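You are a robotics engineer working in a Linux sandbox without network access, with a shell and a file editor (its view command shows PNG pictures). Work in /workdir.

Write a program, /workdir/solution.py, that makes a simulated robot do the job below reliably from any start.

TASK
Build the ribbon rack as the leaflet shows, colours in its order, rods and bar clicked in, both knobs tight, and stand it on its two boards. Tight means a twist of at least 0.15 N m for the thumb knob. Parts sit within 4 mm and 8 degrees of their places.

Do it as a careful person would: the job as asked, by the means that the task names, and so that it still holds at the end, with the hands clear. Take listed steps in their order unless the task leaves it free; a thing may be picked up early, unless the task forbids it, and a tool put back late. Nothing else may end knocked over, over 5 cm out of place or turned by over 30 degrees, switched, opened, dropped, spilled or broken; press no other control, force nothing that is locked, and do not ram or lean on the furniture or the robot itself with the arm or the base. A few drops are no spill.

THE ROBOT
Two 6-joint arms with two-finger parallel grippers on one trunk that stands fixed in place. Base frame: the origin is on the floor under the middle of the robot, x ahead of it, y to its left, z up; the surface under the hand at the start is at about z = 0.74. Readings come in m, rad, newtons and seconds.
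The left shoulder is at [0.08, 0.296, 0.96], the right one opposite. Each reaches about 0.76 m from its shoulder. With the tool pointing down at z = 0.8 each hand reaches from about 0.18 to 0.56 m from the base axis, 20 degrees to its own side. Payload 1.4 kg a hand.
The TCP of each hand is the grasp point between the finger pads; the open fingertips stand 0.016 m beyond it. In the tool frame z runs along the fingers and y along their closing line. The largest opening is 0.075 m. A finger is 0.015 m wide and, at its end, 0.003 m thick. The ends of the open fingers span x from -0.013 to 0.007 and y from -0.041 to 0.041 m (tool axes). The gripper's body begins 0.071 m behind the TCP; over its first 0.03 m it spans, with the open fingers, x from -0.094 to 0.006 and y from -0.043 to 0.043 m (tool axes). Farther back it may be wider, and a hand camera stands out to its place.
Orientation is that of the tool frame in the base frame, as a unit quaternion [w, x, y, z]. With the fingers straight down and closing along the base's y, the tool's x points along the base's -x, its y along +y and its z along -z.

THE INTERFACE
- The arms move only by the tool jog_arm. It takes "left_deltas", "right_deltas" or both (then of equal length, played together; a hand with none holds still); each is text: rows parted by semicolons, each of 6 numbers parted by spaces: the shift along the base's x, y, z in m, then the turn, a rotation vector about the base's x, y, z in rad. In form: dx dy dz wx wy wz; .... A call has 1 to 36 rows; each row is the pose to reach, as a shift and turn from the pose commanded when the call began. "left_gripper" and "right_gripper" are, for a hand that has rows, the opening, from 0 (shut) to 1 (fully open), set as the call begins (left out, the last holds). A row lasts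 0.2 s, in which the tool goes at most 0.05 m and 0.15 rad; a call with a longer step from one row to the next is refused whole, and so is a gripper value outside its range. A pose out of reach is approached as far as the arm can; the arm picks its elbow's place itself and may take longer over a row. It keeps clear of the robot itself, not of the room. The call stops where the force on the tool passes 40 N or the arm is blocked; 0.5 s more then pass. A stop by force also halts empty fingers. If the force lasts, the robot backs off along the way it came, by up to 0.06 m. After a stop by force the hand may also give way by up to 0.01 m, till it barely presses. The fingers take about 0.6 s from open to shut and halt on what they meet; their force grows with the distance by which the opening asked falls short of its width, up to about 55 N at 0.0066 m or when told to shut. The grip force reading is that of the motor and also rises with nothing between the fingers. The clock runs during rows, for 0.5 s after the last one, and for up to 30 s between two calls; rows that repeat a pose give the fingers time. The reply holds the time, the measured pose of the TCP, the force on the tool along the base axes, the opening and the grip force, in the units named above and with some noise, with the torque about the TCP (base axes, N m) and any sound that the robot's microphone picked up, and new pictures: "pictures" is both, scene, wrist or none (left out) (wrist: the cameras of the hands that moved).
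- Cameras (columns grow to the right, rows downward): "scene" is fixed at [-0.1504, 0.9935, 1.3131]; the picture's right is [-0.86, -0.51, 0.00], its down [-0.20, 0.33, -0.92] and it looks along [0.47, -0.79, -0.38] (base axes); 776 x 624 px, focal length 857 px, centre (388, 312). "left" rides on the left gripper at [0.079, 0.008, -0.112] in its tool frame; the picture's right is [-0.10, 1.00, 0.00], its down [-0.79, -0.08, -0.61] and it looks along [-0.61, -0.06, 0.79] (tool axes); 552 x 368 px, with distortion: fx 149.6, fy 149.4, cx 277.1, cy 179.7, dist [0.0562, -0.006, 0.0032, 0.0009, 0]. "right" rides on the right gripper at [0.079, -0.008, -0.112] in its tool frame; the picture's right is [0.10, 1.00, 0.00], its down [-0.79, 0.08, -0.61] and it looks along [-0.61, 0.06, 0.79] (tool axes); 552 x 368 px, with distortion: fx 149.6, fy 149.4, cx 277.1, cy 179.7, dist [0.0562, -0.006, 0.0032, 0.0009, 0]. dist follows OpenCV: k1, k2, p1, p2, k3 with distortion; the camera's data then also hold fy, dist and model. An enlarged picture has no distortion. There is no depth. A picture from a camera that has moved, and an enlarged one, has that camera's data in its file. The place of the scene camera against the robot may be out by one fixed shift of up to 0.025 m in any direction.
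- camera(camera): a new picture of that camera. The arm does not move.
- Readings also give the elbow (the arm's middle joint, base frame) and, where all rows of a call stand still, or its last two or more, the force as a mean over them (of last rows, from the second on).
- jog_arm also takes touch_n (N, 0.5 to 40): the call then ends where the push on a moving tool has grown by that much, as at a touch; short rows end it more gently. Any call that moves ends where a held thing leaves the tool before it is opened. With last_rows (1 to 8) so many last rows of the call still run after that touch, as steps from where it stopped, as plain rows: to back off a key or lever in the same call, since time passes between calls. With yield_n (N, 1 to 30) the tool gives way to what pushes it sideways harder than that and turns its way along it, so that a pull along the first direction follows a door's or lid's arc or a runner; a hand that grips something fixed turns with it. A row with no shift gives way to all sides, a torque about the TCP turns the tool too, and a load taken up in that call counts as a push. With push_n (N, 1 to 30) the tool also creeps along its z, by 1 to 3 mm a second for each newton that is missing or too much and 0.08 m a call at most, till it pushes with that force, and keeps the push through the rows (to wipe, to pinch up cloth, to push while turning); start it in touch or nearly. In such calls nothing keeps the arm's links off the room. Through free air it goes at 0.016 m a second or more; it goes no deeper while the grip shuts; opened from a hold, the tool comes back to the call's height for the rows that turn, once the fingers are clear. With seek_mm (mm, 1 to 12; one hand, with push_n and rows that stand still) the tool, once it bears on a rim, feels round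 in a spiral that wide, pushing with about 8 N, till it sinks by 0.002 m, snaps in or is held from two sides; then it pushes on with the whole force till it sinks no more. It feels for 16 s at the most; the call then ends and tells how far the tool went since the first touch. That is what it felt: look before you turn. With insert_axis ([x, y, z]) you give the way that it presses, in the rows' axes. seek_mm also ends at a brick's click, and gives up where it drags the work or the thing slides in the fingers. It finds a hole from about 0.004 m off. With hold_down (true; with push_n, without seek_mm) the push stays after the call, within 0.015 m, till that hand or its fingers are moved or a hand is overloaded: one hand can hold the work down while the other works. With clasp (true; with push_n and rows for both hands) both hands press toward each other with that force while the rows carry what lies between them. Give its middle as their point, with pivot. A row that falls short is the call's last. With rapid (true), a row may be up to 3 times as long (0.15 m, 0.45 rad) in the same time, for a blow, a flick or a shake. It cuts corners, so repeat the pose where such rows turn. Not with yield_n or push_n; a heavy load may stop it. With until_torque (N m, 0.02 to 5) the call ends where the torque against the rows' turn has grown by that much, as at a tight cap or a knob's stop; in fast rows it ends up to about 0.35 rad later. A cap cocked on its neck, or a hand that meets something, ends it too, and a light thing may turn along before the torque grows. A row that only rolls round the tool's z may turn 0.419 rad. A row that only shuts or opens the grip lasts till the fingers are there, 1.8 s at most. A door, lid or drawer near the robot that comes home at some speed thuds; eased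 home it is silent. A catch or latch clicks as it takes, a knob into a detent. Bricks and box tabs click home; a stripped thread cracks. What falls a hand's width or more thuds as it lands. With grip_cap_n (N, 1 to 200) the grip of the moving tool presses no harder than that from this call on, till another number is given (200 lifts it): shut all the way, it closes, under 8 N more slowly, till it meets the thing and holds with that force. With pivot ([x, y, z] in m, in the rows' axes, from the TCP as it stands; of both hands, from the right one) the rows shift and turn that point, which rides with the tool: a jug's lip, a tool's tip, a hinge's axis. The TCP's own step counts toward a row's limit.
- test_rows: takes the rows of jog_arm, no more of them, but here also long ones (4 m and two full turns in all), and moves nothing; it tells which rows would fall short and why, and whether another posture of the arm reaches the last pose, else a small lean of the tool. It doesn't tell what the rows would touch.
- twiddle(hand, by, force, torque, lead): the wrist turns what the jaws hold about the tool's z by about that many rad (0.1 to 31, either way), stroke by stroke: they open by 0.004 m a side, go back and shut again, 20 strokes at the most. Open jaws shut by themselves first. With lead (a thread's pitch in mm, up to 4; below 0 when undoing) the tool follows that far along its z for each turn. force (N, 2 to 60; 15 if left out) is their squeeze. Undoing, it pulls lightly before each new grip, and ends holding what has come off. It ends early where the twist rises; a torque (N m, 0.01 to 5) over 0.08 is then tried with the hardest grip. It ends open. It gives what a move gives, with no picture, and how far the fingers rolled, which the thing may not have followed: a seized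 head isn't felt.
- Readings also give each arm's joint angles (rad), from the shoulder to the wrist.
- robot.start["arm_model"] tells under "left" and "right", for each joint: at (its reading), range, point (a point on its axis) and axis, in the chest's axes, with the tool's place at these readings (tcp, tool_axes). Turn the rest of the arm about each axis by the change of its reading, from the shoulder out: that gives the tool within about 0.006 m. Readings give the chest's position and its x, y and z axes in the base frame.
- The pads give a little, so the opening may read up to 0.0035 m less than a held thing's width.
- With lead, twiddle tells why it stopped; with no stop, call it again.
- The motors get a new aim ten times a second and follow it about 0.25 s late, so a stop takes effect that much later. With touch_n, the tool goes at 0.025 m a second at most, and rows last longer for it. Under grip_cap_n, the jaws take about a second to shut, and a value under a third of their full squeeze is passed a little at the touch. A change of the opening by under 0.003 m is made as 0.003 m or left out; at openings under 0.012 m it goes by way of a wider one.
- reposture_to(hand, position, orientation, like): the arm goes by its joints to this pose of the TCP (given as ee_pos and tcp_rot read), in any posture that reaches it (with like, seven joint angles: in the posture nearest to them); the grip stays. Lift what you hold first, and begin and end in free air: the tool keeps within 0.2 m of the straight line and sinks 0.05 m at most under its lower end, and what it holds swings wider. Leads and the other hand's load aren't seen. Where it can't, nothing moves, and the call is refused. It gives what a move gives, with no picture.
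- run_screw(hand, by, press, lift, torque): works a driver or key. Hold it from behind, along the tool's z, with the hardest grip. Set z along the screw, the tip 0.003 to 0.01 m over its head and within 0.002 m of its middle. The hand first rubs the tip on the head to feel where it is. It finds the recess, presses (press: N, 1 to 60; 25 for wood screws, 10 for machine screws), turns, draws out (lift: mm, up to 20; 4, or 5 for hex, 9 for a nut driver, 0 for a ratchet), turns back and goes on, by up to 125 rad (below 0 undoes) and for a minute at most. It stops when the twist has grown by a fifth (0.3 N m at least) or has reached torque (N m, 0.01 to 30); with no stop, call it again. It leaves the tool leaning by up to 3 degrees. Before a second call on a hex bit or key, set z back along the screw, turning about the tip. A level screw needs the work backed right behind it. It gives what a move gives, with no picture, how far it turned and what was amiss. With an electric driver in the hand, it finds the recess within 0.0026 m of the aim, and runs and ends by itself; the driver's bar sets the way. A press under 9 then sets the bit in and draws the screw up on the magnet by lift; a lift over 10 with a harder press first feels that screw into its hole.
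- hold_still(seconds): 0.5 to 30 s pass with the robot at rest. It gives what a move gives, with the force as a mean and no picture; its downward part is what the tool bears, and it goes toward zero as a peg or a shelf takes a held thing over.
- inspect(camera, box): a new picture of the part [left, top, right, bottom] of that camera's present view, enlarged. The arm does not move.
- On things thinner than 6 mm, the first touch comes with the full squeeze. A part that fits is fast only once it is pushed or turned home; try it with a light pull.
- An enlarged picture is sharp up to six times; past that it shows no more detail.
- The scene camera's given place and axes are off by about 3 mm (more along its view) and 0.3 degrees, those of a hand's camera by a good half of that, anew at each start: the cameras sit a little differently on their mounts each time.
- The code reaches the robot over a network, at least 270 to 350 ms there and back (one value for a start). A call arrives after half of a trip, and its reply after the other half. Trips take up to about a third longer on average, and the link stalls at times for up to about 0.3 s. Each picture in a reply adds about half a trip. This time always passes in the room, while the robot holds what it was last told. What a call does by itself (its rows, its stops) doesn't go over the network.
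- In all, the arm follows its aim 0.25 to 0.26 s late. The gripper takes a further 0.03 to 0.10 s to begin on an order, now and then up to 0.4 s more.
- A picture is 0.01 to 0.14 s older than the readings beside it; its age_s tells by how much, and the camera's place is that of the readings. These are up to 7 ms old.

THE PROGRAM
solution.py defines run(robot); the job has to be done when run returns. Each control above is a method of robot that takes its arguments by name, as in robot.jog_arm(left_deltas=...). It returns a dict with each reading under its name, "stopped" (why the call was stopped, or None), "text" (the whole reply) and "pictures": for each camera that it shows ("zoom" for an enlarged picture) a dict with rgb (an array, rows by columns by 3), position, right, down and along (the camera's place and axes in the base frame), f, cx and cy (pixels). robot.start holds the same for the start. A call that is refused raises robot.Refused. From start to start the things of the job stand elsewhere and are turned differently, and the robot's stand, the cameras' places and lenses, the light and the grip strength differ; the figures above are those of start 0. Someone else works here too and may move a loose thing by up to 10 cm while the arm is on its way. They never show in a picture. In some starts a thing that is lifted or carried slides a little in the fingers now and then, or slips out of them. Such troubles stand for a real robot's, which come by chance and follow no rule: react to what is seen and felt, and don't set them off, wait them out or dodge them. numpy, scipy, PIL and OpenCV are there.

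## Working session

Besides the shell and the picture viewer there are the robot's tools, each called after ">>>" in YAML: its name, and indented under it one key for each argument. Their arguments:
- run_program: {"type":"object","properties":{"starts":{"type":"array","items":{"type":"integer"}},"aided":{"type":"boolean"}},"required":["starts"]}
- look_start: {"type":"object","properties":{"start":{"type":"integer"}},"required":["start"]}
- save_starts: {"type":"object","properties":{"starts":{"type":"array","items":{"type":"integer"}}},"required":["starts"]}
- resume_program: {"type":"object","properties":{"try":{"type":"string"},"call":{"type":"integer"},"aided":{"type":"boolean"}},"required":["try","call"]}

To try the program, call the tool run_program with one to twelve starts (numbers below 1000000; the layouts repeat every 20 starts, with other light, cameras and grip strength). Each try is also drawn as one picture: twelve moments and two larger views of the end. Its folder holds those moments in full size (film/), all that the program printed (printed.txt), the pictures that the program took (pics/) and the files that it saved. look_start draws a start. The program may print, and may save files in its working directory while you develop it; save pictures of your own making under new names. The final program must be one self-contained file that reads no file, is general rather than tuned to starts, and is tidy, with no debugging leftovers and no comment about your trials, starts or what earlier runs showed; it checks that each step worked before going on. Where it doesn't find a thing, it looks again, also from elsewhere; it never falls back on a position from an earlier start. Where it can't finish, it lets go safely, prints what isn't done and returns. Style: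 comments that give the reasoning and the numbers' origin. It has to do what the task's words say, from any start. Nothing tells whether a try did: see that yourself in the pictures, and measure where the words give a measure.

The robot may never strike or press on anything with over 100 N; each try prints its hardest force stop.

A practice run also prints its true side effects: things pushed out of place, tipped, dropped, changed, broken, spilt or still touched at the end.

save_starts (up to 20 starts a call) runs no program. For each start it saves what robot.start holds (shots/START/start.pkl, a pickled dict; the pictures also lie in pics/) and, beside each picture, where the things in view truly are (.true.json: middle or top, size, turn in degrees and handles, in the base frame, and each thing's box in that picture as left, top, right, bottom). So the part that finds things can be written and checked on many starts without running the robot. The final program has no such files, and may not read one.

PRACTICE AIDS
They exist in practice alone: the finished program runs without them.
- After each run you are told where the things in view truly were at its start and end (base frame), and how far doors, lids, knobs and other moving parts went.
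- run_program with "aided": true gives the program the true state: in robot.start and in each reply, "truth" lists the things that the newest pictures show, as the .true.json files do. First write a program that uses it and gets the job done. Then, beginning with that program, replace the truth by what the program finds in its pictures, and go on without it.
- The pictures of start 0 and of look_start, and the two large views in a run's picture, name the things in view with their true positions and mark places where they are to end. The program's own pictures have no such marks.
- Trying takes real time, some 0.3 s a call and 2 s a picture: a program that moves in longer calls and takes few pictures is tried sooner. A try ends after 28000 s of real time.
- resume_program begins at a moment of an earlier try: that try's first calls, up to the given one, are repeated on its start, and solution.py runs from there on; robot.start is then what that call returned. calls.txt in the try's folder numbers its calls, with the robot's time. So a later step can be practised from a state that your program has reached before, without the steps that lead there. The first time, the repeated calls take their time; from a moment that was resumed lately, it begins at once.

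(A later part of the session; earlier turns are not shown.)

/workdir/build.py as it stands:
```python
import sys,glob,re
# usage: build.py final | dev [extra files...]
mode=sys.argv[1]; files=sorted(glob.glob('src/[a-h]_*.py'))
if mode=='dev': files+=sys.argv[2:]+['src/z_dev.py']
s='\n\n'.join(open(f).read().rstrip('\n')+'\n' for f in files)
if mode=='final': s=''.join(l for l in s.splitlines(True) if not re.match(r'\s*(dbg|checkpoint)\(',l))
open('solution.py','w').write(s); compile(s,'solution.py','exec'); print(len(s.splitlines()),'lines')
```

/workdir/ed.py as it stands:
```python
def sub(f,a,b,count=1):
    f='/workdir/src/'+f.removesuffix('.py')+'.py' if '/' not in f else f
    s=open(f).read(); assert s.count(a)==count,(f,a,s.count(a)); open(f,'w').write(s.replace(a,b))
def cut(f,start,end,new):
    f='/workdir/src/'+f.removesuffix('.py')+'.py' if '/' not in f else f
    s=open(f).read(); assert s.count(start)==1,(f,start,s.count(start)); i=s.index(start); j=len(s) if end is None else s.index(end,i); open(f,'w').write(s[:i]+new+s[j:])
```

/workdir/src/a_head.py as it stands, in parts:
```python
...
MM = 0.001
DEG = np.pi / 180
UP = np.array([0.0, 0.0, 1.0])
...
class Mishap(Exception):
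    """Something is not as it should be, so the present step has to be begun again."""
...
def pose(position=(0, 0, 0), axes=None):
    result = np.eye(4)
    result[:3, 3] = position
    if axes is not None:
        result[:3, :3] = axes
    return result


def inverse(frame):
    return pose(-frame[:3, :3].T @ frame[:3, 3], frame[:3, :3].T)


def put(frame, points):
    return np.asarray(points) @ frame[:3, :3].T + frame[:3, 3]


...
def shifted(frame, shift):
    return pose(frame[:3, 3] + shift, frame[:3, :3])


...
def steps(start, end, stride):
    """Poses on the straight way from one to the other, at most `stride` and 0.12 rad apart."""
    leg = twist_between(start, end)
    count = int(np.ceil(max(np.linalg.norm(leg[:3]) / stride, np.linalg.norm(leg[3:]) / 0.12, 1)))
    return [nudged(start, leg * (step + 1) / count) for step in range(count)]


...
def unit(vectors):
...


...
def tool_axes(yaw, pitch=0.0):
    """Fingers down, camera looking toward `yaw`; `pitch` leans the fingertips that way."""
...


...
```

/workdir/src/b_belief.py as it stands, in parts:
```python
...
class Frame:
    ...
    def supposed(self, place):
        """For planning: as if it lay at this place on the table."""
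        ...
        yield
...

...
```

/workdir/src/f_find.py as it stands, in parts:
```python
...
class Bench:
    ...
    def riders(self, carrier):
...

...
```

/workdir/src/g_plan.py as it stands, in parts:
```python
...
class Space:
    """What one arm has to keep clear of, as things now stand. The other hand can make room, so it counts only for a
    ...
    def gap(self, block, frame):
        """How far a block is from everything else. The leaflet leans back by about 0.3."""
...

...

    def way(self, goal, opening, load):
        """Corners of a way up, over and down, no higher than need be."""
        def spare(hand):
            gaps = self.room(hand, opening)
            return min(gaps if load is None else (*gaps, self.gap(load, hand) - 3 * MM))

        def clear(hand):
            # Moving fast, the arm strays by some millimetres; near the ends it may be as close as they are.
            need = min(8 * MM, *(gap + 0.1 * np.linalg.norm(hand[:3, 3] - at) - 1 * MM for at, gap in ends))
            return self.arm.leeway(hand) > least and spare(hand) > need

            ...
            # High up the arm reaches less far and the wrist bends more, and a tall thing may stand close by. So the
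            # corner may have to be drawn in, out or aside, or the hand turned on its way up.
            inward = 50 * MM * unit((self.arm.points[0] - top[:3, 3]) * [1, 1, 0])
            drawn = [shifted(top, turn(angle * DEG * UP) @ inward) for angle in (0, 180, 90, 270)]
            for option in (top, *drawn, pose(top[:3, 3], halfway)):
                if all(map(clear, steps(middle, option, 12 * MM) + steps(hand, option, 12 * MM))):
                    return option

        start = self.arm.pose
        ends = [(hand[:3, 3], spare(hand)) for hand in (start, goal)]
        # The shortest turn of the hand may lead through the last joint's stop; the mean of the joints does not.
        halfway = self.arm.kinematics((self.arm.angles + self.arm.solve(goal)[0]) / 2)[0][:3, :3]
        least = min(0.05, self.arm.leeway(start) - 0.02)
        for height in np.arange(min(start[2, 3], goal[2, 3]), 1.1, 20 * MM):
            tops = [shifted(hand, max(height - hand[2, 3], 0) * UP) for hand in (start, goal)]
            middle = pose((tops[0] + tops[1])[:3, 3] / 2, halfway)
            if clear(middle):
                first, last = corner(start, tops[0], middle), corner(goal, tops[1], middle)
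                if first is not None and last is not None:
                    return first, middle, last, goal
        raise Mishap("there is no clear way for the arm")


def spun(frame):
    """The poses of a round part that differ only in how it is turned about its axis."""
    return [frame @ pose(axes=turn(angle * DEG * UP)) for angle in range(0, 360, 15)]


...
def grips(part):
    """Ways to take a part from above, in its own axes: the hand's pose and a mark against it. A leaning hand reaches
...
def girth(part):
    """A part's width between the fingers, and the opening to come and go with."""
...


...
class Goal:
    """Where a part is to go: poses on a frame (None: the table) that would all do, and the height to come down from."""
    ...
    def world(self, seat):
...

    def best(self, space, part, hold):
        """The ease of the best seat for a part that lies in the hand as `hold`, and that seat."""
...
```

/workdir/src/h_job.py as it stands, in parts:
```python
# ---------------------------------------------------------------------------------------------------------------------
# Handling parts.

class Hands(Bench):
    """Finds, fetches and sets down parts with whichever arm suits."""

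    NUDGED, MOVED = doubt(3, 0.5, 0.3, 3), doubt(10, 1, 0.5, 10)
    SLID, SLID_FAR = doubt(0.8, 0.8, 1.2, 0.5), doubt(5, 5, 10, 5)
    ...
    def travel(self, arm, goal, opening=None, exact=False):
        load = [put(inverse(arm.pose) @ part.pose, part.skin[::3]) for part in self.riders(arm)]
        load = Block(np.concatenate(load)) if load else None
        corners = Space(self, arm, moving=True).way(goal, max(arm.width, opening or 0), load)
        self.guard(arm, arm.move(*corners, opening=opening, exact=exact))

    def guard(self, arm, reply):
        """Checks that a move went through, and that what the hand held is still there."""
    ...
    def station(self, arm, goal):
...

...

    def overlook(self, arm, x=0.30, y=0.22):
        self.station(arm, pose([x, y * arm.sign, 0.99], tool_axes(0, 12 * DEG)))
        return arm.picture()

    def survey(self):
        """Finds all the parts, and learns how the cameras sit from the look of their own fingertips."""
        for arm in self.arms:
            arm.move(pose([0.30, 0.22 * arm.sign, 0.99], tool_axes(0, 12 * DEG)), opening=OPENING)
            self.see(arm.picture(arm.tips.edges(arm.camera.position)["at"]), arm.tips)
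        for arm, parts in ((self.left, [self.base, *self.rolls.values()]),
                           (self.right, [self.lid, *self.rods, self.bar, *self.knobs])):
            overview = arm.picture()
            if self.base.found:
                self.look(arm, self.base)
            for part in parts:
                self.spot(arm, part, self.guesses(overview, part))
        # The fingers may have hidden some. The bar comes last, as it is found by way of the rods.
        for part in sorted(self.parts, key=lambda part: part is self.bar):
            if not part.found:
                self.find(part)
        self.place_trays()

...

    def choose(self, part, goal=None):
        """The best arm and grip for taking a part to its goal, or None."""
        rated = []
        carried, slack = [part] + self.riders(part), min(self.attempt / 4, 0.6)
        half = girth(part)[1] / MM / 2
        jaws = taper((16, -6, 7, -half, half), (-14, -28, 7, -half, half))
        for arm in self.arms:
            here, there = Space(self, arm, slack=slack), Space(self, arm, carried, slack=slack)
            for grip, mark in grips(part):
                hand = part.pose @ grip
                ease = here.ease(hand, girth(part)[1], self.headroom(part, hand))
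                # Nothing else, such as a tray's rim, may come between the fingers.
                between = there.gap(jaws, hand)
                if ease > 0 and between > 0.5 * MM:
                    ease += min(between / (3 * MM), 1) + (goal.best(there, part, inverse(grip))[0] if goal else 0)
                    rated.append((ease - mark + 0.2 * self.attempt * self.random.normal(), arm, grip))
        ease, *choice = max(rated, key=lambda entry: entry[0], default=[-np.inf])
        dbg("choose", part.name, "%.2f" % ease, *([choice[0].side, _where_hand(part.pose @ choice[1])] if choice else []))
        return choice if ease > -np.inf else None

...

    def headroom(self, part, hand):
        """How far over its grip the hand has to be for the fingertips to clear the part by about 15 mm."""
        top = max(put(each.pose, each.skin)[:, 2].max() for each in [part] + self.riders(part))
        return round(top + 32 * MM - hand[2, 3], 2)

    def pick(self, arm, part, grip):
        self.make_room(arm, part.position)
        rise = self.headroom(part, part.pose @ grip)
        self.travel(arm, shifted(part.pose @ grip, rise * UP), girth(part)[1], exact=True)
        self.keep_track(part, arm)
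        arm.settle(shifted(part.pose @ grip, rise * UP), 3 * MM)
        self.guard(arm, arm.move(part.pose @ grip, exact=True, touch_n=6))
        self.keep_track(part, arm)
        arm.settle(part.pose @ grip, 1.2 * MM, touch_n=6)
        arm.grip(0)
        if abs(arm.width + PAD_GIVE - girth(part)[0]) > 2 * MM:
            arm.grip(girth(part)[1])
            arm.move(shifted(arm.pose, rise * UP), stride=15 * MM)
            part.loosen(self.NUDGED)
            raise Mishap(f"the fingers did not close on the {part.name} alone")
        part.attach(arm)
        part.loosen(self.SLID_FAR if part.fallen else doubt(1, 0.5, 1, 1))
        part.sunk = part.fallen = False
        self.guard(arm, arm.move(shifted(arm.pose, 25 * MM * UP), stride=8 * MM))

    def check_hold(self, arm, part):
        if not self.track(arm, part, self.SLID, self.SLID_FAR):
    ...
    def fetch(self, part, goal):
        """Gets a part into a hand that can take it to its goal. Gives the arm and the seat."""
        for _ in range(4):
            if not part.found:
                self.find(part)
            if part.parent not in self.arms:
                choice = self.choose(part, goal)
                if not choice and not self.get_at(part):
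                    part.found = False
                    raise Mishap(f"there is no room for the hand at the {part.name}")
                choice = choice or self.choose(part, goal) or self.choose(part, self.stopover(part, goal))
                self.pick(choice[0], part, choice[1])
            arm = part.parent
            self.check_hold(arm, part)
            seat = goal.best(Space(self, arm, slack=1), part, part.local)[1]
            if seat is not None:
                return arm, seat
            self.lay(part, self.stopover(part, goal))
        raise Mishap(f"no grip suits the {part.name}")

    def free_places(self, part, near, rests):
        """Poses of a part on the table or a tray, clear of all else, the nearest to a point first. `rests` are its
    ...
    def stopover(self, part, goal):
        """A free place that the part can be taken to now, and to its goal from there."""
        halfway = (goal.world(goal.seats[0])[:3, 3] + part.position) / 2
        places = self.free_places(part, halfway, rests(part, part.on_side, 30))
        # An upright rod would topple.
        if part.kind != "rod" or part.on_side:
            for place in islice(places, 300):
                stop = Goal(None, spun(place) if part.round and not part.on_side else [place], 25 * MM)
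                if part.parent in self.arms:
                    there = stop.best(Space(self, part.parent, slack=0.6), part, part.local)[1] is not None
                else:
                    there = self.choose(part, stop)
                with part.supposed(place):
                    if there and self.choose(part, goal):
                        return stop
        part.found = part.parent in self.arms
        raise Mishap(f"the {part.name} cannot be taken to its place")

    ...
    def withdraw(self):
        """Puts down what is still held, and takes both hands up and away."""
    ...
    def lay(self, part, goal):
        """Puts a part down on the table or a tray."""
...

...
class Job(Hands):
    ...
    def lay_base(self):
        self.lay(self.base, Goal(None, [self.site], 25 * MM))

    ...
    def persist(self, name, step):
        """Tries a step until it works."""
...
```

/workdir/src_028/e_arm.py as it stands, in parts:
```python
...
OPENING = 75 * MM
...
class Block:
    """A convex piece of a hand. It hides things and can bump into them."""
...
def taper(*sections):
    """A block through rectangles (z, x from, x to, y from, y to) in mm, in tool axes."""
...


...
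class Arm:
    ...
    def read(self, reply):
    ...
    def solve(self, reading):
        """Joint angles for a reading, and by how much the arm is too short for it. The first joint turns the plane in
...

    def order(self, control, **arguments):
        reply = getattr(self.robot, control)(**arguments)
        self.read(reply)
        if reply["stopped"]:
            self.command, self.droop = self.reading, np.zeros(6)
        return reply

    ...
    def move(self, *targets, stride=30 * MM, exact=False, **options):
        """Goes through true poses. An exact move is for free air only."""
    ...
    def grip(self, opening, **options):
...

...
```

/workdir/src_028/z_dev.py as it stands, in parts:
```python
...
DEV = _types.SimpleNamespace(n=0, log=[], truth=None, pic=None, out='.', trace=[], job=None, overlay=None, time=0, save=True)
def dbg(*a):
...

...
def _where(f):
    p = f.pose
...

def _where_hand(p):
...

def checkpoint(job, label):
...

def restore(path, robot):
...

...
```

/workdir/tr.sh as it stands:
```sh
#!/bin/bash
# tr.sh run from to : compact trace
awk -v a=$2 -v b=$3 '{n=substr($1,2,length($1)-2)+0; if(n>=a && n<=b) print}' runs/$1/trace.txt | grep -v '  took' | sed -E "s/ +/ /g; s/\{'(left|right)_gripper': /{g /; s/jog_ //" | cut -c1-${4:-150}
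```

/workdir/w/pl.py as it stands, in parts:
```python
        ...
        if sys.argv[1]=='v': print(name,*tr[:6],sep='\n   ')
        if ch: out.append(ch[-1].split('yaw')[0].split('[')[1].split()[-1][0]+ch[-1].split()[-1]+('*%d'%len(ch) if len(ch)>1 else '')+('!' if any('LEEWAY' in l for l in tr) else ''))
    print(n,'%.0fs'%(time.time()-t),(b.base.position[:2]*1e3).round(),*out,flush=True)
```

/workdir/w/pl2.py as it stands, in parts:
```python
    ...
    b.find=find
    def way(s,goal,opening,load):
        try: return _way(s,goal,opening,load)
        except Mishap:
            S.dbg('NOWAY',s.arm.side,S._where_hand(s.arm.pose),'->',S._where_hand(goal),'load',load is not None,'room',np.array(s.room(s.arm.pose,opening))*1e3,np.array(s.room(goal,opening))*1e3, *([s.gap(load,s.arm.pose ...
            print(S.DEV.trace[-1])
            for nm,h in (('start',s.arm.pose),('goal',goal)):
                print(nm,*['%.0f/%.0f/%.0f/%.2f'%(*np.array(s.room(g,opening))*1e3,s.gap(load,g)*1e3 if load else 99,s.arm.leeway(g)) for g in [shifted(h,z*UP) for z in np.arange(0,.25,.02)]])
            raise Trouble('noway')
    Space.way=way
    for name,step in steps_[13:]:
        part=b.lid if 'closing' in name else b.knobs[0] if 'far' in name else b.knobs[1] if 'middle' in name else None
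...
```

```bash
cd /workdir && cat > w/x_rdrop.py <<'EOF'
# experiment: resumes at a checkpoint and lets go of chosen parts on the way
import json as _json
_CFG = _json.load(open('/workdir/w/rdrop.json'))
DROPS = _CFG['drops']
_travel = Hands.travel
def travel(self, arm, goal, opening=None, exact=False):
    held = [p for p in self.parts if p.parent is arm]
    if held and DROPS.get(held[0].name) and not getattr(held[0], 'dropped', False):
        share = DROPS[held[0].name].pop(0); held[0].dropped = True
        load = Block(np.concatenate([put(inverse(arm.pose) @ part.pose, part.skin[::3]) for part in self.riders(arm)]))
        corners = [arm.pose, *Space(self, arm, moving=True).way(goal, arm.width, load)]
        path = [h for a, b in zip(corners, corners[1:]) for h in steps(a, b, 10 * MM)]
        k = int(share * len(path))
        arm.move(*path[:k + 1][::-4][::-1])
        dbg('DROP', held[0].name, _where(held[0])); print('drop', held[0].name, (held[0].position * 1e3).round())
        arm.grip(OPENING); arm.move(shifted(arm.pose, 60 * MM * UP)); arm.grip(0)
        self.guard(arm, {'stopped': 'dropped'})
    _travel(self, arm, goal, opening, exact)
Hands.travel = travel
def run(robot):
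    job, label = restore('/workdir/runs/' + _CFG['ck'], robot); DEV.job = job
    for p in job.parts + job.trays:
        if not hasattr(p, 'handle'): p.handle = 'stud' if p is job.base else p.kind
    go = False
    for name, step in job.steps():
        tag = name.replace(" ", "_")
        go = go or tag == label
        if go:
            checkpoint(job, tag)
            if _CFG.get('until') and _CFG['until'] in tag: break
            try: job.persist(name, step)
            except Trouble as t:
                print('TROUBLE', t); dbg('TROUBLE', t); break
    checkpoint(job, "end"); job.withdraw()
    for arm in job.arms: job.overlook(arm)
EOF
echo '{"ck":"024_start3/ck369_putting_on_the_closing_board.pkl","drops":{"closing board":[0.68]},"until":""}' > w/rdrop.json; python build.py dev w/x_rdrop.py; head -3 runs/024_start3/calls.txt; sed -n 368,372p runs/024_start3/calls.txt | cut -c1-150
```

```text
2091 lines
1 2.2 s jog_arm
2 2.5 s inspect
3 5.5 s jog_arm
368 877.2 s inspect
369 877.8 s inspect
370 885.3 s jog_arm
371 892.8 s jog_arm
372 893.1 s inspect
```

>>> resume_program:
  try: "024_start3"
  call: 369
  aided: true

```text
start 3: the program ran to its end; ended at 878 s after 0 calls; force stops 0; side effects: none; picture: runs/029_start3/film.png
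truly, at the start (base frame, m): rack end board middle [0.451, 0.091, 0.747], turned 31.0 degrees; closing board middle [0.361, -0.098, 0.751], turned -90.0 degrees; ribbon roll middle [0.361, 0.251, 0.753], turned -87.0 degrees; ribbon roll middle [0.52, 0.344, 0.755], turned -87.0 degrees; ribbon roll middle [0.274, 0.33, 0.756], turned -87.0 degrees; ribbon roll middle [0.443, 0.255, 0.757], turned -87.0 degrees; ribbon roll middle [0.356, 0.335, 0.757], turned -87.0 degrees; ribbon roll middle [0.279, 0.246, 0.756], turned -87.0 degrees; ribbon roll middle [0.438, 0.339, 0.755], turned -87.0 degrees; ribbon roll middle [0.524, 0.26, 0.753], turned -87.0 degrees; reel rod middle [0.506, -0.135, 0.81], turned -90.0 degrees; thumb knob middle [0.331, -0.195, 0.751], turned 126.0 degrees; reel rod middle [0.506, -0.19, 0.81], turned -90.0 degrees; thumb knob middle [0.457, -0.189, 0.751], turned -172.0 degrees; guide bar middle [0.507, -0.08, 0.804], turned -90.0 degrees; reel tray middle [0.399, 0.295, 0.745], turned -87.0 degrees
truly, at the end (base frame, m): rack end board middle [0.316, -0.002, 0.747], turned -91.0 degrees; closing board middle [0.36, -0.098, 0.751], turned -90.0 degrees; ribbon roll middle [0.3, 0.002, 0.763], turned -129.0 degrees; ribbon roll middle [0.3, 0.001, 0.783], turned 142.0 degrees; ribbon roll middle [0.301, 0.001, 0.806], turned -163.0 degrees; ribbon roll middle [0.3, 0.001, 0.831], turned -66.0 degrees; ribbon roll middle [0.366, 0.0, 0.767], turned -129.0 degrees; ribbon roll middle [0.366, 0.0, 0.792], turned -18.0 degrees; ribbon roll middle [0.366, 0.0, 0.815], turned -177.0 degrees; ribbon roll middle [0.366, 0.0, 0.835], turned -136.0 degrees; reel rod middle [0.3, 0.002, 0.807], turned -2.0 degrees; thumb knob middle [0.331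, -0.195, 0.751], turned 126.0 degrees; reel rod middle [0.366, 0.0, 0.807], turned -7.0 degrees; thumb knob middle [0.457, -0.189, 0.751], turned -172.0 degrees; guide bar middle [0.248, 0.003, 0.8], turned 28.0 degrees; rod tray middle [0.394, -0.135, 0.749], turned -90.0 degrees
Traceback (most recent call last):
  File "solution.py", line 2084, in run
    _run(_Robot(robot))
    ~~~~^^^^^^^^^^^^^^^
  File "solution.py", line 1985, in run
    try: job.persist(name, step)
         ~~~~~~~~~~~^^^^^^^^^^^^
  File "solution.py", line 1933, in persist
    return step()
  File "solution.py", line 1768, in close
    arm, aim = self.bring(self.lid, Goal(self.base, [seat], STUD + 15 * MM))
               ~~~~~~~~~~^^^^^^^^^^^^^^^^^^^^^^^^^^^^^^^^^^^^^^^^^^^^^^^^^^^
  File "solution.py", line 1618, in bring
    arm, seat = self.fetch(part, goal)
                ~~~~~~~~~~^^^^^^^^^^^^
  File "solution.py", line 1552, in fetch
    choice = choice or self.choose(part, goal) or self.choose(part, self.stopover(part, goal))
                                                                    ~~~~~~~~~~~~~^^^^^^^^^^^^
  File "solution.py", line 1576, in stopover
    places = self.free_places(part, halfway, rests(part, part.on_side, 30))
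                                             ~~~~~^^^^^^^^^^^^^^^^^^^^^^^^
  File "solution.py", line 996, in rests
    return [pose(SOCKET * (part.kind == "rod") * UP)] if part.round else yaws
                                                         ^^^^^^^^^^
AttributeError: 'Part' object has no attribute 'round'. Did you mean: 'found'?

calls 369 pics 1 cpu 2
```

```bash
cd /workdir && ls runs/028_*/*clos*.pkl; echo '{"ck":"028_start30/ck557_putting_on_the_closing_board.pkl","drops":{"closing board":[0.68]},"until":""}' > w/rdrop.json; python build.py dev w/x_rdrop.py
```

```text
runs/028_start30/ck557_putting_on_the_closing_board.pkl
runs/028_start32/ck590_putting_on_the_closing_board.pkl
runs/028_start36/ck696_putting_on_the_closing_board.pkl
2091 lines
```

>>> resume_program:
  try: "028_start30"
  call: 557
  aided: true

```text
start 30: the program ran to its end; ended at 1840 s after 118 calls; force stops 0; side effects: none; picture: runs/030_start30/film.png
truly, at the start (base frame, m): rack end board middle [0.296, -0.036, 0.747], turned -49.0 degrees; closing board middle [0.308, -0.187, 0.751], turned -90.0 degrees; ribbon roll middle [0.314, 0.119, 0.753], turned -87.0 degrees; ribbon roll middle [0.474, 0.21, 0.755], turned -87.0 degrees; ribbon roll middle [0.228, 0.199, 0.756], turned -87.0 degrees; ribbon roll middle [0.396, 0.123, 0.757], turned -87.0 degrees; ribbon roll middle [0.31, 0.203, 0.757], turned -87.0 degrees; ribbon roll middle [0.232, 0.115, 0.756], turned -87.0 degrees; ribbon roll middle [0.392, 0.207, 0.755], turned -87.0 degrees; ribbon roll middle [0.478, 0.126, 0.753], turned -87.0 degrees; reel rod middle [0.454, -0.225, 0.81], turned -90.0 degrees; thumb knob middle [0.238, -0.28, 0.751], turned -61.0 degrees; reel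 rod middle [0.454, -0.28, 0.81], turned -90.0 degrees; thumb knob middle [0.36, -0.405, 0.747], turned -65.0 degrees; guide bar middle [0.454, -0.17, 0.804], turned -90.0 degrees; reel tray middle [0.353, 0.163, 0.745], turned -87.0 degrees
truly, at the end (base frame, m): rack end board middle [0.331, 0.028, 0.747], turned -90.0 degrees; closing board middle [0.334, 0.154, 0.751], turned 90.0 degrees; ribbon roll middle [0.315, 0.031, 0.763], turned -54.0 degrees; ribbon roll middle [0.315, 0.031, 0.783], turned 177.0 degrees; ribbon roll middle [0.315, 0.031, 0.806], turned 93.0 degrees; ribbon roll middle [0.315, 0.031, 0.831], turned 39.0 degrees; ribbon roll middle [0.382, 0.031, 0.767], turned -175.0 degrees; ribbon roll middle [0.381, 0.031, 0.792], turned -16.0 degrees; ribbon roll middle [0.381, 0.031, 0.815], turned -136.0 degrees; ribbon roll middle [0.381, 0.031, 0.835], turned -139.0 degrees; reel rod middle [0.315, 0.031, 0.807], turned -30.0 degrees; thumb knob middle [0.237, -0.28, 0.751], turned -61.0 degrees; reel rod middle [0.381, 0.031, 0.807], turned 0.0 degrees; thumb knob middle [0.36, -0.405, 0.747], turned -65.0 degrees; guide bar middle [0.263, 0.031, 0.8], turned -3.0 degrees; rod tray middle [0.342, -0.225, 0.749], turned -90.0 degrees
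drop closing board [291. -70. 863.]
While putting on the closing board: the closing board is not in the fingers.
While putting on the closing board: there is no clear way for the arm.
While putting on the closing board: there is no clear way for the arm.
While putting on the closing board: there is no clear way for the arm.
While putting on the closing board: there is no clear way for the arm.
While putting on the closing board: there is no clear way for the arm.
While putting on the closing board: there is no clear way for the arm.
While putting on the closing board: there is no clear way for the arm.
TROUBLE putting on the closing board failed again and again
calls 675 pics 41 cpu 66
```

```bash
cd /workdir && ./tr.sh 030_start30 557 680 170 | grep -v "match.* q 0.[0-5]" | uniq | cut -c1-150 | awk '/choose/{c++; if(c>3) next} !/choose/{c=0} {print}' | head -120
```

```text
[557] ===== putting_on_the_closing_board t 0 cpu 1
[557] choose closing board 6.75 right [ 303. -190. 765.] yaw 0 pitch 10
[558] ~ l 31r [-21.7 460.7 52.5] 150.6° {g 1.0} -> [282.5 444.2 971.7] F [1. 0. 1.] w 75.0 t1480 
[559] ~ r 32r [ -15.9 106.4 -113.8] 91.5° {g 0.987} -> [ 302.2 -184.5 797.8] F [1. 0. 1.] w 75.0 t1488 
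[560] match closing board q 0.90 n 319 s 0.9 mm [ 0.8 -0. -0.4] deg [-0.1 0. -0.1] f 323
[561] ~ r 14r [ 0.6 -0.6 -1.6] 0.1° -> [ 302.7 -185.5 795.8] F [-0. -1. 0.] w 75.0 t1492 
[562] ~ r 14r [ -0.6 0. -29.7] 0.2° {'touch_n': 6} -> [ 301.2 -185.3 765.9] F [ 0. -1. -1.] w 75.0 t1497 
[563] match closing board q 0.89 n 334 s 0.7 mm [ 0.1 -0.2 -0. ] deg [-0.2 -0. -0.1] f 307
[564] ~ r 1r [0. 0. 0.] 0.0° {g 0.0} -> [ 301.5 -185.6 766. ] F [-1. 0. 0.] w 57.1 t1499 
[565] ~ r 7r [ 0.4 -0.2 24.7] 0.1° -> [ 300.1 -186.5 788.1] F [-0. -0. -0.] w 57.1 t1501 
[566] match closing board q 0.92 n 313 s 0.3 mm [ 0.1 -0.1 -0.1] deg [-0.4 0.1 -0.1] f 303
[567] ~ r 16r [-11.7 123.2 97.4] 1.1° -> [288.7 -64.3 884.6] F [ 0. 2. -0.] w 57.1 t1506 
[567] DROP closing board [291.4 -69.8 862.8] yaw -90.0 tilt 0.9
[568] ~ r 1r [0. 0. 0.] 0.0° {g 1.0} -> [289.2 -64.7 884.5] F [ 0. -1. -0.] w 75.0 t1507 
[569] ~ r 5r [-0. -2.1 56.2] 0.7° -> [290.8 -64.9 943.2] F [-0. 0. 0.] w 75.0 t1509 
[570] ~ r 1r [0. 0. 0.] 0.0° {g 0.0} -> [291. -64.6 945.1] F [ 1. 1. -0.] w 0.0 t1511 
[570] MISHAP the closing board is not in the fingers
[570] find closing board
[571] ~ l 16r [ 23.3 -223.7 20.2] 2.2° {g 1.0} -> [306.9 220.1 992.3] F [ 0. 1. -1.] w 75.0 t1515 
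[574] match closing board q 0.63 n 196 s 2.9 mm [ 2.6 -1.9 -5.3] deg [ 5.3 12.8 10.2] f 361
[576] ~ r 12r [93.4 19.4 46.8] 2.9° {g 1.0} -> [384.3 -44. 991.7] F [-1. 0. -0.] w 74.5 t1539 
[579] match closing board q 1.00 n 112 s 1.7 mm [-28. 8.1 -5.3] deg [ 5.4 -3. 10.2] f 354
[579] choose closing board -inf
[579] choose closing board 3.43 right [284. -78. 762.] yaw 1 pitch -0
[579] choose closing board -inf
[580] ~ r 22r [-102. -393.1 -20.7] 1.8° {g 1.0} -> [ 282.2 -438.3 970.4] F [-1. 0. 0.] w 74.5 t1561 
[581] ~ l 32r [ -1.5 -231.4 -79.4] 89.5° {g 0.293} -> [305.3 -10.6 912.6] F [ 0. 0. -0.] w 21.8 t1568 
[582] match teal board q 0.83 n 553 s 1.0 mm [ 0.1 -0.9 -0.3] deg [-0.1 0.1 -0.2] f 589
[583] ~ l 15r [ -0.5 -1.1 -40.7] 0.2° {'touch_n': 6} -> [304.5 -11.1 871.3] F [ 0. -0. 0.] w 21.8 t1574 
[584] match teal board q 0.81 n 548 s 0.4 mm [ 0.1 -0.2 -0.2] deg [-0.1 0. -0. ] f 498
[585] ~ l 1r [0. 0. 0.] 0.0° {g 0.0} -> [304.2 -11.4 872.1] F [-0. 0. -0.] w 4.5 t1576 
[586] ~ l 7r [-0.1 0.3 25.7] 0.1° -> [301.1 -6.9 886.2] F [-0. -1. -4.] w 4.5 t1578 
[587] match teal board q 0.86 n 483 s 0.8 mm [-0.6 -0.9 0.3] deg [-0. 0.2 0. ] f 492
[588] ~ l 20r [12.1 39.7 -1.2] 0.4° -> [313.4 32. 888.1] F [ 1. 0. -3.] w 4.5 t1584 
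[589] match teal board q 0.82 n 481 s 0.2 mm [-0.1 -0. 0. ] deg [-0. 0. -0.] f 492
[590] ~ l 19r [ 1.7 -2.2 -21.8] 1.0° {'touch_n': 4} -> [315.5 28.5 871.3] F [-1. -0. -1.] w 4.5 t1589 
[591] ~ l 4r [-1.8 1. -0.4] 0.5° -> [315.5 28.8 871.2] F [-1. 0. -2.] w 4.5 t1591 
[592] ~ l 4r [ 0.9 -0.6 2.1] 0.4° -> [315.3 28.9 871.4] F [ 0. -1. -3.] w 4.5 t1592 
[593] ~ l 1r [0. 0. 0.] 0.0° {g 0.24} -> [316.1 28.2 873.2] F [ 0. 0. -1.] w 17.6 t1594 
[594] ~ l 6r [ 0.9 -0. 42. ] 0.6° -> [317.6 26.9 915.1] F [-0. -1. -1.] w 17.6 t1596 
[595] match teal board q 0.79 n 549 s 0.3 mm [ 0.3 0.4 -0. ] deg [-0.1 -0. -0. ] f 588
[595] choose closing board 2.08 left [287. -78. 763.] yaw -179 pitch -10
[595] choose closing board -inf left [287. -78. 763.] yaw -179 pitch -10
[595] choose closing board 2.34 left [287. -78. 763.] yaw -179 pitch -10
[596] ~ l 33r [ -46.1 -113.1 -113. ] 89.8° {g 0.987} -> [271.9 -87.4 806.2] F [ 0. -0. 0.] w 74.2 t1615 
[597] match closing board q 0.91 n 251 s 2.1 mm [-1.8 0.6 -1.9] deg [ 1.7 0.1 -0.1] f 286
[598] ~ l 14r [-2.8 1.8 -5.4] 2.3° -> [269.5 -85.2 799.5] F [-0. 1. -0.] w 74.2 t1620 
[599] ~ l 15r [ -0.8 0. -30.6] 0.3° {'touch_n': 6} -> [268.7 -84.6 769.2] F [-0. -0. 1.] w 74.2 t1624 
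[600] match closing board q 0.91 n 244 s 1.0 mm [ 0. 0.5 -0.5] deg [0.4 0. 0. ] f 247
[601] ~ l 1r [0. 0. 0.] 0.0° {g 0.0} -> [268.6 -84.8 769.1] F [-0. 0. -1.] w 57.1 t1626 
[602] ~ l 7r [ 0.4 0.3 25.2] 0.1° -> [267.7 -80.9 789. ] F [-0. -0. -2.] w 57.1 t1629 
[603] match closing board q 0.92 n 217 s 0.2 mm [-0.9 -0.3 0. ] deg [ 0.2 0.2 -0. ] f 244
[603] choose closing board 4.67 right [311. 150. 764.] yaw 180 pitch 0
[604] match closing board q 0.86 n 219 s 0.1 mm [ 0. 0. -0.] deg [-0. 0. 0.] f 243
[605] ~ l 36r [ 81.4 233.7 101.2] 178.9° -> [351.9 148. 896.3] F [ 0. -0. 0.] w 57.1 t1639 
[606] ~ l 17r [ -0.7 -1. -104.8] 0.0° -> [350.6 148.5 790.4] F [-0. 0. -1.] w 57.1 t1643 
[607] match closing board q 0.95 n 219 s 0.2 mm [-0. -0. -0.1] deg [-0.1 -0. -0. ] f 243
[608] ~ l 21r [ -0.6 -0.5 -26. ] 0.1° {'touch_n': 4} -> [350.1 148.1 766. ] F [-0. -1. -0.] w 57.1 t1649 
[609] ~ l 4r [ 0.3 0.6 -0.1] 0.2° -> [350.1 148.1 766. ] F [-1. -0. 0.] w 57.1 t1651 
[610] ~ l 4r [ 0.2 -0.4 1.6] 0.1° -> [350.1 148.2 766.2] F [ 0. -0. -1.] w 57.1 t1652 
[611] ~ l 1r [0. 0. 0.] 0.0° {g 0.933} -> [350.2 147.9 765.8] F [ 0. -1. -0.] w 70.3 t1654 
[612] ~ l 5r [ 0.2 -0. 19.8] 0.2° -> [348.6 148.7 784. ] F [-0. -0. -0.] w 70.3 t1655 
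[613] match closing board q 1.00 n 257 s 0.7 mm [ 0.7 0.3 -0.1] deg [ 0. -0.2 0.1] f 268
[613] choose closing board 4.70 right [312. 150. 764.] yaw -180 pitch -0
[614] ~ l 20r [-66.9 296.9 185.2] 10.6° {g 1.0} -> [282.6 444.6 970.9] F [ 0. -1. -1.] w 75.0 t1661 
[615] ~ r 36r [ 32.2 591.8 -172.7] 179.8° {g 0.987} -> [315.3 154.3 802.2] F [-0. -0. 0.] w 74.5 t1670 
[616] ~ r 11r [0. 0. 0.] 0.0° {g 0.987} -> [314.1 153. 796.9] F [-0. -0. -0.] w 74.5 t1674 
[617] match closing board q 1.00 n 266 s 1.3 mm [-1.4 -0.9 0.6] deg [ 0. -0.1 -0. ] f 281
[618] ~ r 14r [-1.7 -0.5 1. ] 0.2° -> [313.2 152. 797.8] F [-0. -0. 0.] w 74.5 t1678 
[619] ~ r 14r [ -0.9 0.6 -29.6] 0.1° {'touch_n': 6} -> [312.4 154.4 770.3] F [ 0. -1. 1.] w 74.5 t1682 
[620] match closing board q 0.99 n 272 s 1.5 mm [-1.1 0.4 0.1] deg [ 0. -0. 0.1] f 248
[621] ~ r 14r [-1.2 -0.4 -1.2] 0.3° {'touch_n': 6} -> [310.3 153.7 768.8] F [ 1. -0. -0.] w 74.5 t1687 
[622] ~ r 1r [0. 0. 0.] 0.0° {g 0.0} -> [310.1 153.9 768.9] F [ 0. 1. -0.] w 57.1 t1688 
[623] ~ r 7r [-0.2 0.3 25.2] 0.2° -> [308.8 150.3 785.6] F [-0. 0. 0.] w 57.1 t1691 
[624] match closing board q 0.98 n 217 s 1.2 mm [1.4 0.6 0.3] deg [ 0.6 0.3 -0.2] f 246
[624] MISHAP there is no clear way for the arm
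[625] match closing board q 0.97 n 216 s 0.1 mm [0. 0. 0.] deg [ 0.1 0. -0. ] f 246
[625] MISHAP there is no clear way for the arm
[626] ~ r 10r [-1.1 -0.1 15.2] 1.0° -> [306.9 151.1 803.5] F [-0. -0. -0.] w 57.1 t1695 
[627] ~ r 30r [ -0.2 0. -43. ] 0.0° {'touch_n': 4} -> [309.5 154.1 769.1] F [0. 0. 1.] w 57.1 t1702 
[628] ~ r 4r [0.4 0.3 3. ] 0.3° -> [309.4 154.1 769.3] F [-0. 0. -0.] w 57.1 t1704 
[629] ~ r 1r [0. 0. 0.] 0.0° {g 0.933} -> [309.6 154. 769.3] F [-0. 0. 0.] w 70.3 t1705 
[630] ~ r 6r [ 0.4 -0.2 30.1] 0.0° -> [309.8 152.8 794.4] F [-0. 0. 0.] w 70.3 t1707 
[630] find closing board
[631] ~ r 36r [ 73.3 -198.6 192.2] 179.8° {g 1.0} -> [383.3 -43.8 988.7] F [-0. 0. 0.] w 75.0 t1715 
[633] match closing board q 1.00 n 288 s 0.6 mm [-15.1 -0.9 0.6] deg [-0.1 0. -0.3] f 341
[633] match closing board q 1.00 n 288 s 0.5 mm [-3.8 5.7 0.7] deg [-0.1 0. -0.3] f 341
[633] match closing board q 1.00 n 288 s 0.5 mm [-3. 1.4 0.6] deg [-0.1 0. -0.3] f 341
[633] match closing board q 1.00 n 290 s 0.5 mm [-4.9 8.2 0.6] deg [-0.1 0. -0.3] f 341
[633] match closing board q 1.00 n 291 s 1.0 mm [-33.8 -7.1 0.6] deg [-0.1 0. -0.3] f 341
[633] match closing board q 1.00 n 288 s 0.7 mm [-20.4 -3.6 0.6] deg [-0.1 0. -0.3] f 341
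[633] match closing board q 1.00 n 289 s 0.7 mm [-20.5 -3.2 0.6] deg [-0.1 0. -0.3] f 341
[633] match closing board q 1.00 n 288 s 0.5 mm [-3.1 0.3 0.6] deg [-0.1 0. -0.3] f 341
[633] match closing board q 1.00 n 289 s 0.6 mm [16.1 1.5 0.6] deg [-0.1 0. -0.3] f 341
[633] match closing board q 1.00 n 287 s 0.7 mm [-21.2 -3. 0.6] deg [-0.1 0. -0.3] f 341
[633] match closing board q 1.00 n 288 s 0.6 mm [-12.2 0.2 0.6] deg [-0.1 0. -0.3] f 341
[633] match closing board q 1.00 n 288 s 0.6 mm [ 5.5 -12.2 0.6] deg [-0.1 0. -0.3] f 341
[633] match closing board q 1.00 n 286 s 0.5 mm [-7. 2.1 0.6] deg [-0.1 0. -0.3] f 341
[633] choose closing board 5.30 right [313. 149. 765.] yaw 180 pitch 0
[634] ~ r 36r [ -70.4 197.6 -194.8] 179.5° {g 0.987} -> [312.9 150.4 795. ] F [1. 1. 0.] w 75.0 t1729 
[635] ~ r 10r [ 1.8 -0. 2.2] 0.7° {g 0.987} -> [315.4 154. 801.2] F [-0. -0. -1.] w 75.0 t1732 
[636] match closing board q 0.98 n 266 s 1.7 mm [-2.9 0.3 -0.5] deg [ 0.1 -0.1 0.2] f 285
[637] ~ r 14r [-3.4 -0.4 -2. ] 0.3° -> [310.8 152.2 796.1] F [-0. 0. 0.] w 75.0 t1736 
[638] ~ r 14r [0.7 0.5 1.3] 0.1° -> [312.2 152.6 796.9] F [ 0. 1. -0.] w 75.0 t1740 
[639] ~ r 14r [ -0.5 0.3 -29.1] 0.1° {'touch_n': 6} -> [311.3 153.9 770.1] F [ 1. -1. -0.] w 75.0 t1744 
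[640] match closing board q 0.98 n 259 s 0.5 mm [-0. 0.3 -0.2] deg [ 0.1 -0.1 -0. ] f 248
[641] ~ r 14r [ 0.3 -0.2 -1.2] 0.1° {'touch_n': 6} -> [311.3 152.3 766.7] F [ 0. 0. -1.] w 75.0 t1748 
[642] ~ r 1r [0. 0. 0.] 0.0° {g 0.0} -> [311.4 152.2 767.2] F [-1. -1. -0.] w 57.1 t1750 
[643] ~ r 7r [ 0.2 -0.6 24.8] 0.1° -> [310.5 149. 783.8] F [-1. 0. -1.] w 57.1 t1752 
[644] match closing board q 1.00 n 227 s 0.2 mm [ 0.2 -1. 0.5] deg [0.3 0.2 0.4] f 245
[644] MISHAP there is no clear way for the arm
[645] match closing board q 1.00 n 228 s 0.1 mm [0. 0.1 0. ] deg [ 0.1 0. -0. ] f 244
[645] MISHAP there is no clear way for the arm
[646] match closing board q 1.00 n 227 s 0.0 mm [ 0. 0. -0.] deg [ 0. 0. -0.] f 244
[646] MISHAP there is no clear way for the arm
[647] match closing board q 1.00 n 229 s 0.1 mm [ 0. 0. -0.] deg [ 0.1 -0. 0. ] f 244
[647] MISHAP there is no clear way for the arm
[648] ~ r 10r [-0.5 1.8 15. ] 1.0° -> [310.3 152.9 806.4] F [ 0. -0. -1.] w 57.1 t1758 
[649] ~ r 30r [ -0.3 -0. -42.8] 0.0° {'touch_n': 4} -> [312.3 154.6 767.5] F [ 0. 0. -0.] w 57.1 t1764 stopped in row 24 (right hand): the force on th
[650] ~ r 4r [-0. 0. 0.] 0.0° -> [312.7 154.2 768. ] F [-1. -0. -0.] w 57.1 t1766 
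```

View /workdir/runs/030_start30/film.png

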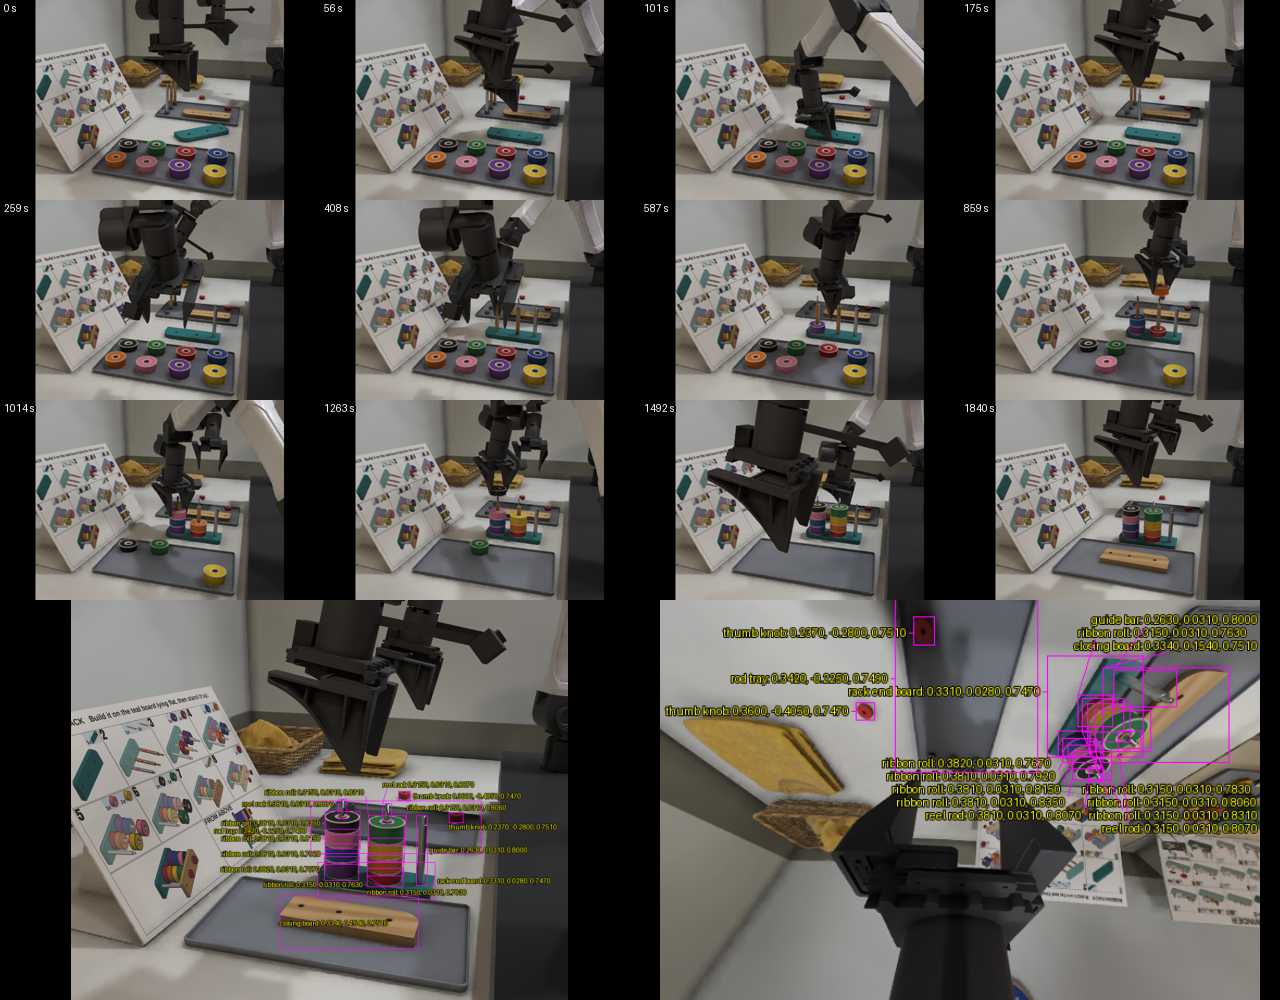

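```bash
cd /workdir && cat > w/e2.py <<'EOF'
import sys; sys.path.insert(0,'/workdir')
from ed import *
sub('g_plan','''    def way(self, goal, opening, load):
        """Corners of a way up, over and down, no higher than need be."""
''','''    def way(self, start, goal, opening, load):
        """Corners of a way up, over and down, no higher than need be; or None. The load is a block in tool axes."""
''')
sub('g_plan','''        start = self.arm.pose
        ends =''','''        ends =''')
sub('g_plan','''(self.arm.angles + self.arm.solve(goal)[0]) / 2)''','''(self.arm.solve(start)[0] + self.arm.solve(goal)[0]) / 2)''')
sub('g_plan','''                    return first, middle, last, goal
        raise Mishap("there is no clear way for the arm")
''','''                    return first, middle, last, goal
        return None
''')
sub('g_plan','''def spun(frame):''','''def bulk(parts, hand):
    """One block round all these parts, in the axes of a hand; None for no parts."""
    return Block(np.concatenate([put(inverse(hand) @ part.pose, part.skin[::3]) for part in parts])) if parts else None


def spun(frame):''')
cut('h_job','''        load = [put(inverse(arm.pose) @ part.pose''','''        self.guard(arm, arm.move(*corners''','''        load = bulk(self.riders(arm), arm.pose)
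        corners = Space(self, arm, moving=True).way(arm.pose, goal, max(arm.width, opening or 0), load)
        if corners is None:
            raise Mishap(f"there is no clear way for the {arm.side} arm")
''')
cut('h_job','''    def choose(self, part, goal=None):''','''    def headroom(''','''    def choose(self, part, goal=None, ignored=()):
        """The best arm and grip for taking a part to its goal (or just away), or None."""
        rated = []
        carried, slack = [part] + self.riders(part), min(self.attempt / 4, 0.6)
        opening = girth(part)[1]
        jaws = taper(*((z, back, 7, -opening / MM / 2, opening / MM / 2) for z, back in ((16, -6), (-14, -28))))
        for arm in self.arms:
            here, there = (Space(self, arm, [*ignored, *without], slack=slack) for without in ((), carried))
            for grip, mark in grips(part):
                hand, end = part.pose @ grip, arm.lookout()
                ease = here.ease(hand, opening, self.headroom(part, hand))
                # Nothing else, such as a tray's rim, may come between the fingers.
                if ease > 0 and (between := there.gap(jaws, hand)) > 0.5 * MM:
                    onward, seat = goal.best(there, part, inverse(grip)) if goal else (0, None)
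                    if seat is not None:
                        end = shifted(goal.world(seat), goal.rise * UP) @ grip
                    ease += min(between / (3 * MM), 1) + onward - mark + 0.2 * self.attempt * self.random.normal()
                    rated.append((ease, there, grip, hand, end))
        for ease, space, grip, hand, end in sorted(rated, key=lambda entry: -entry[0])[:6]:
            if ease > -np.inf and space.way(shifted(hand, LIFT * UP), end, girth(part)[0], bulk(carried, hand)):
                dbg("choose", part.name, "%.2f" % ease, space.arm.side, _where_hand(hand))
                return space.arm, grip
        dbg("choose", part.name, "none", sum(entry[0] > -np.inf for entry in rated))
        return None

    def get_at(self, part, goal=None):
        """Like `choose`, but where only the rack is in the way, it is moved aside first."""
        rack, choice = self.base, self.choose(part, goal)
        if choice or part is rack or not self.choose(part, goal, ignored=[rack] + self.riders(rack)):
            return choice
        for place in islice(self.free_places(rack, rack.position, [pose(axes=rack.pose[:3, :3])]), 40):
            # It will not come down exactly there.
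            with rack.supposed(shifted(place, 6 * MM * unit(part.position - place[:3, 3]))):
                helps = self.choose(part, goal)
            aside = Goal(None, [place], LIFT)
            if helps and self.choose(rack, aside):
                self.lay(rack, aside)
                return self.choose(part, goal)
        return None

''')
sub('h_job','''                choice = self.choose(part, goal)
                if not choice and not self.get_at(part):
                    part.found = False
                    raise Mishap(f"there is no room for the hand at the {part.name}")
                choice = choice or self.choose(part, goal) or self.choose(part, self.stopover(part, goal))
''','''                choice = self.get_at(part, goal) or self.get_at(part) and self.choose(part, self.stopover(part, goal))
                if not choice:
                    part.found = False
                    raise Mishap(f"there is no room for the hand at the {part.name}")
''')
sub('h_job','''arm.move(shifted(arm.pose, 25 * MM * UP), stride=8 * MM))

    def check_hold''','''arm.move(shifted(arm.pose, LIFT * UP), stride=8 * MM))

    def check_hold''')
sub('h_job','''else [place], 25 * MM)''','''else [place], LIFT)''')
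sub('h_job','''[self.site], 25 * MM))''','''[self.site], LIFT))''')
sub('h_job','''# Handling parts.

''','''# Handling parts.

LIFT = 25 * MM      # a part is raised this far before it is carried: over the trays' rims and out of a socket


''')
sub('h_job','''    def overlook(self, arm, x=0.30, y=0.22):
        self.station(arm, pose([x, y * arm.sign, 0.99], tool_axes(0, 12 * DEG)))
''','''    def overlook(self, arm, *spot):
        self.station(arm, arm.lookout(*spot))
''')
sub('h_job','''arm.move(pose([0.30, 0.22 * arm.sign, 0.99], tool_axes(0, 12 * DEG)), opening=OPENING)''','''arm.move(arm.lookout(), opening=OPENING)''')
sub('e_arm','''    def order(self, control''','''    def lookout(self, ahead=0.30, out=0.22):
        """A pose from which the camera has a wide view of the table."""
        return pose([ahead, out * self.sign, 0.99], tool_axes(0, 12 * DEG))

    def order(self, control''')
for f in ('x_drop','x_rdrop'):
    sub('/workdir/w/%s.py'%f,'.way(goal, arm.width, load)','.way(arm.pose, goal, arm.width, load)')
s=open('/workdir/w/pl2.py').read()
i=s.index("    def way(s,goal"); j=s.index("    for name,step in steps_")
open('/workdir/w/pl2.py','w').write(s[:i]+s[j:])
s=open('/workdir/w/pl.py').read()
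s=s.replace("if ch: out.append(ch[-1].split('yaw')[0].split('[')[1].split()[-1][0]+ch[-1].split()[-1]","if ch: out.append(ch[-1].split('yaw')[0].split('[')[1].split()[-1][0]+ch[-1].split()[-1]")
open('/workdir/w/pl.py','w').write(s)
EOF
python w/e2.py && python build.py dev && cd w && (timeout 560 python -u pl.py q 0 1 2 3 4 5 6 7 8 9 > a.txt 2>&1 & timeout 560 python -u pl.py q 10 11 12 13 14 15 16 17 18 19 > b.txt 2>&1; wait); cat a.txt b.txt | uniq -c | cut -c1-230
```

```text
2070 lines
      1 0 25s [320.  70.] l-10 r22 r32 r32 l18 l18 r28 l18 l18 l18 l18 l18 r10 r12 r0
      1 1 28s [320.  15.] r-10*7 r22 r32 r32 l18 r18 l28 l18 l18 r18 l18 l8 r10 r12 r0
      1 2 22s [320.  70.] r20 r22 r32 r32 l18 l18 l18 l18 l18 l18 l18 l18 r10 r12 r0
      1 3 25s [320.  97.] r-10*7 r22 r32 r32 l18 l18 l18 l18 l18 l18 l28 l8 r0 r12 r12
      1 4 23s [320.  81.] l10 r22 r32 r32 l18 l18 r18 l18 l18 l18 l18 l18 r10 r12 r12
      1 5 25s [320.  10.] r0 r22 r32 r32 r18 l18 l-18 l18 l18 l-18 l18 l28 r10 r12 r0
      1 6 21s [320.  70.] l0 r22 r32 r32 l18 l18 l-18 l28 l18 l-18 l28 l18 r10 r12 r0
      1 7 22s [320.  70.] l0 r22 r32 r32 l18 l18 l-18 l18 l18 l-18 l18 l18 r10 r12 r0
      1 8 23s [320.  85.] l0 r22 r32 r32 l18 l18 r28 l18 l18 l8 l18 l8 r10 r12 r0
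      1 9 22s [320.  68.] l-10 r22 r32 r32 l18 l18 l-18 l28 l18 l-18 l28 l18 r10 r12 r0
      1 10 22s [320.  47.] r0 r22 r32 r32 l18 l18 l-18 l28 l18 l-18 l28 l18 r10 r-15 r0
      1 11 23s [320.  10.] r0 r22 r32 r32 r18 r8 l-18 l18 l18 l-18 l28 l28 r10 r12 r-15
      1 12 23s [320.  46.] l-10 r22 r32 r32 l18 l18 l18 l18 l18 l18 l28 l18 r10 r12 r0
      1 13 23s [320.  67.] l38 r22 r32 r32 l18 l18 l18 l28 l18 l18 l28 l18 r10 r12 r0
      1 14 23s [320.  70.] r0 r22 r32 r32 l18 r18 l-18 l28 l18 l-18 l28 l18 r10 r12 r0
      1 15 26s [320.  70.] r-10*7 r22 r32 r32 l18 l18 r28 l28 l18 l18 l28 l18 r10 r12 r0
      1 16 21s [320.  70.] l0 r22 r32 r32 l18 l18 l-18 l18 l18 l-18 l18 l18 r10 r-15 r-15
      1 17 23s [320.  70.] r10 r22 r32 r32 l18 l18 r18 l18 l18 l18 l28 l18 r10 r12 r0
      1 18 21s [320.  70.] l38 r22 r32 r32 l18 l18 l18 l18 l18 l18 l28 l18 r10 r12 r0
      1 19 21s [320.  70.] r0 r22 r32 r32 l18 r18 l-18 l18 l18 l-18 l28 l18 r10 r-15 r0
```

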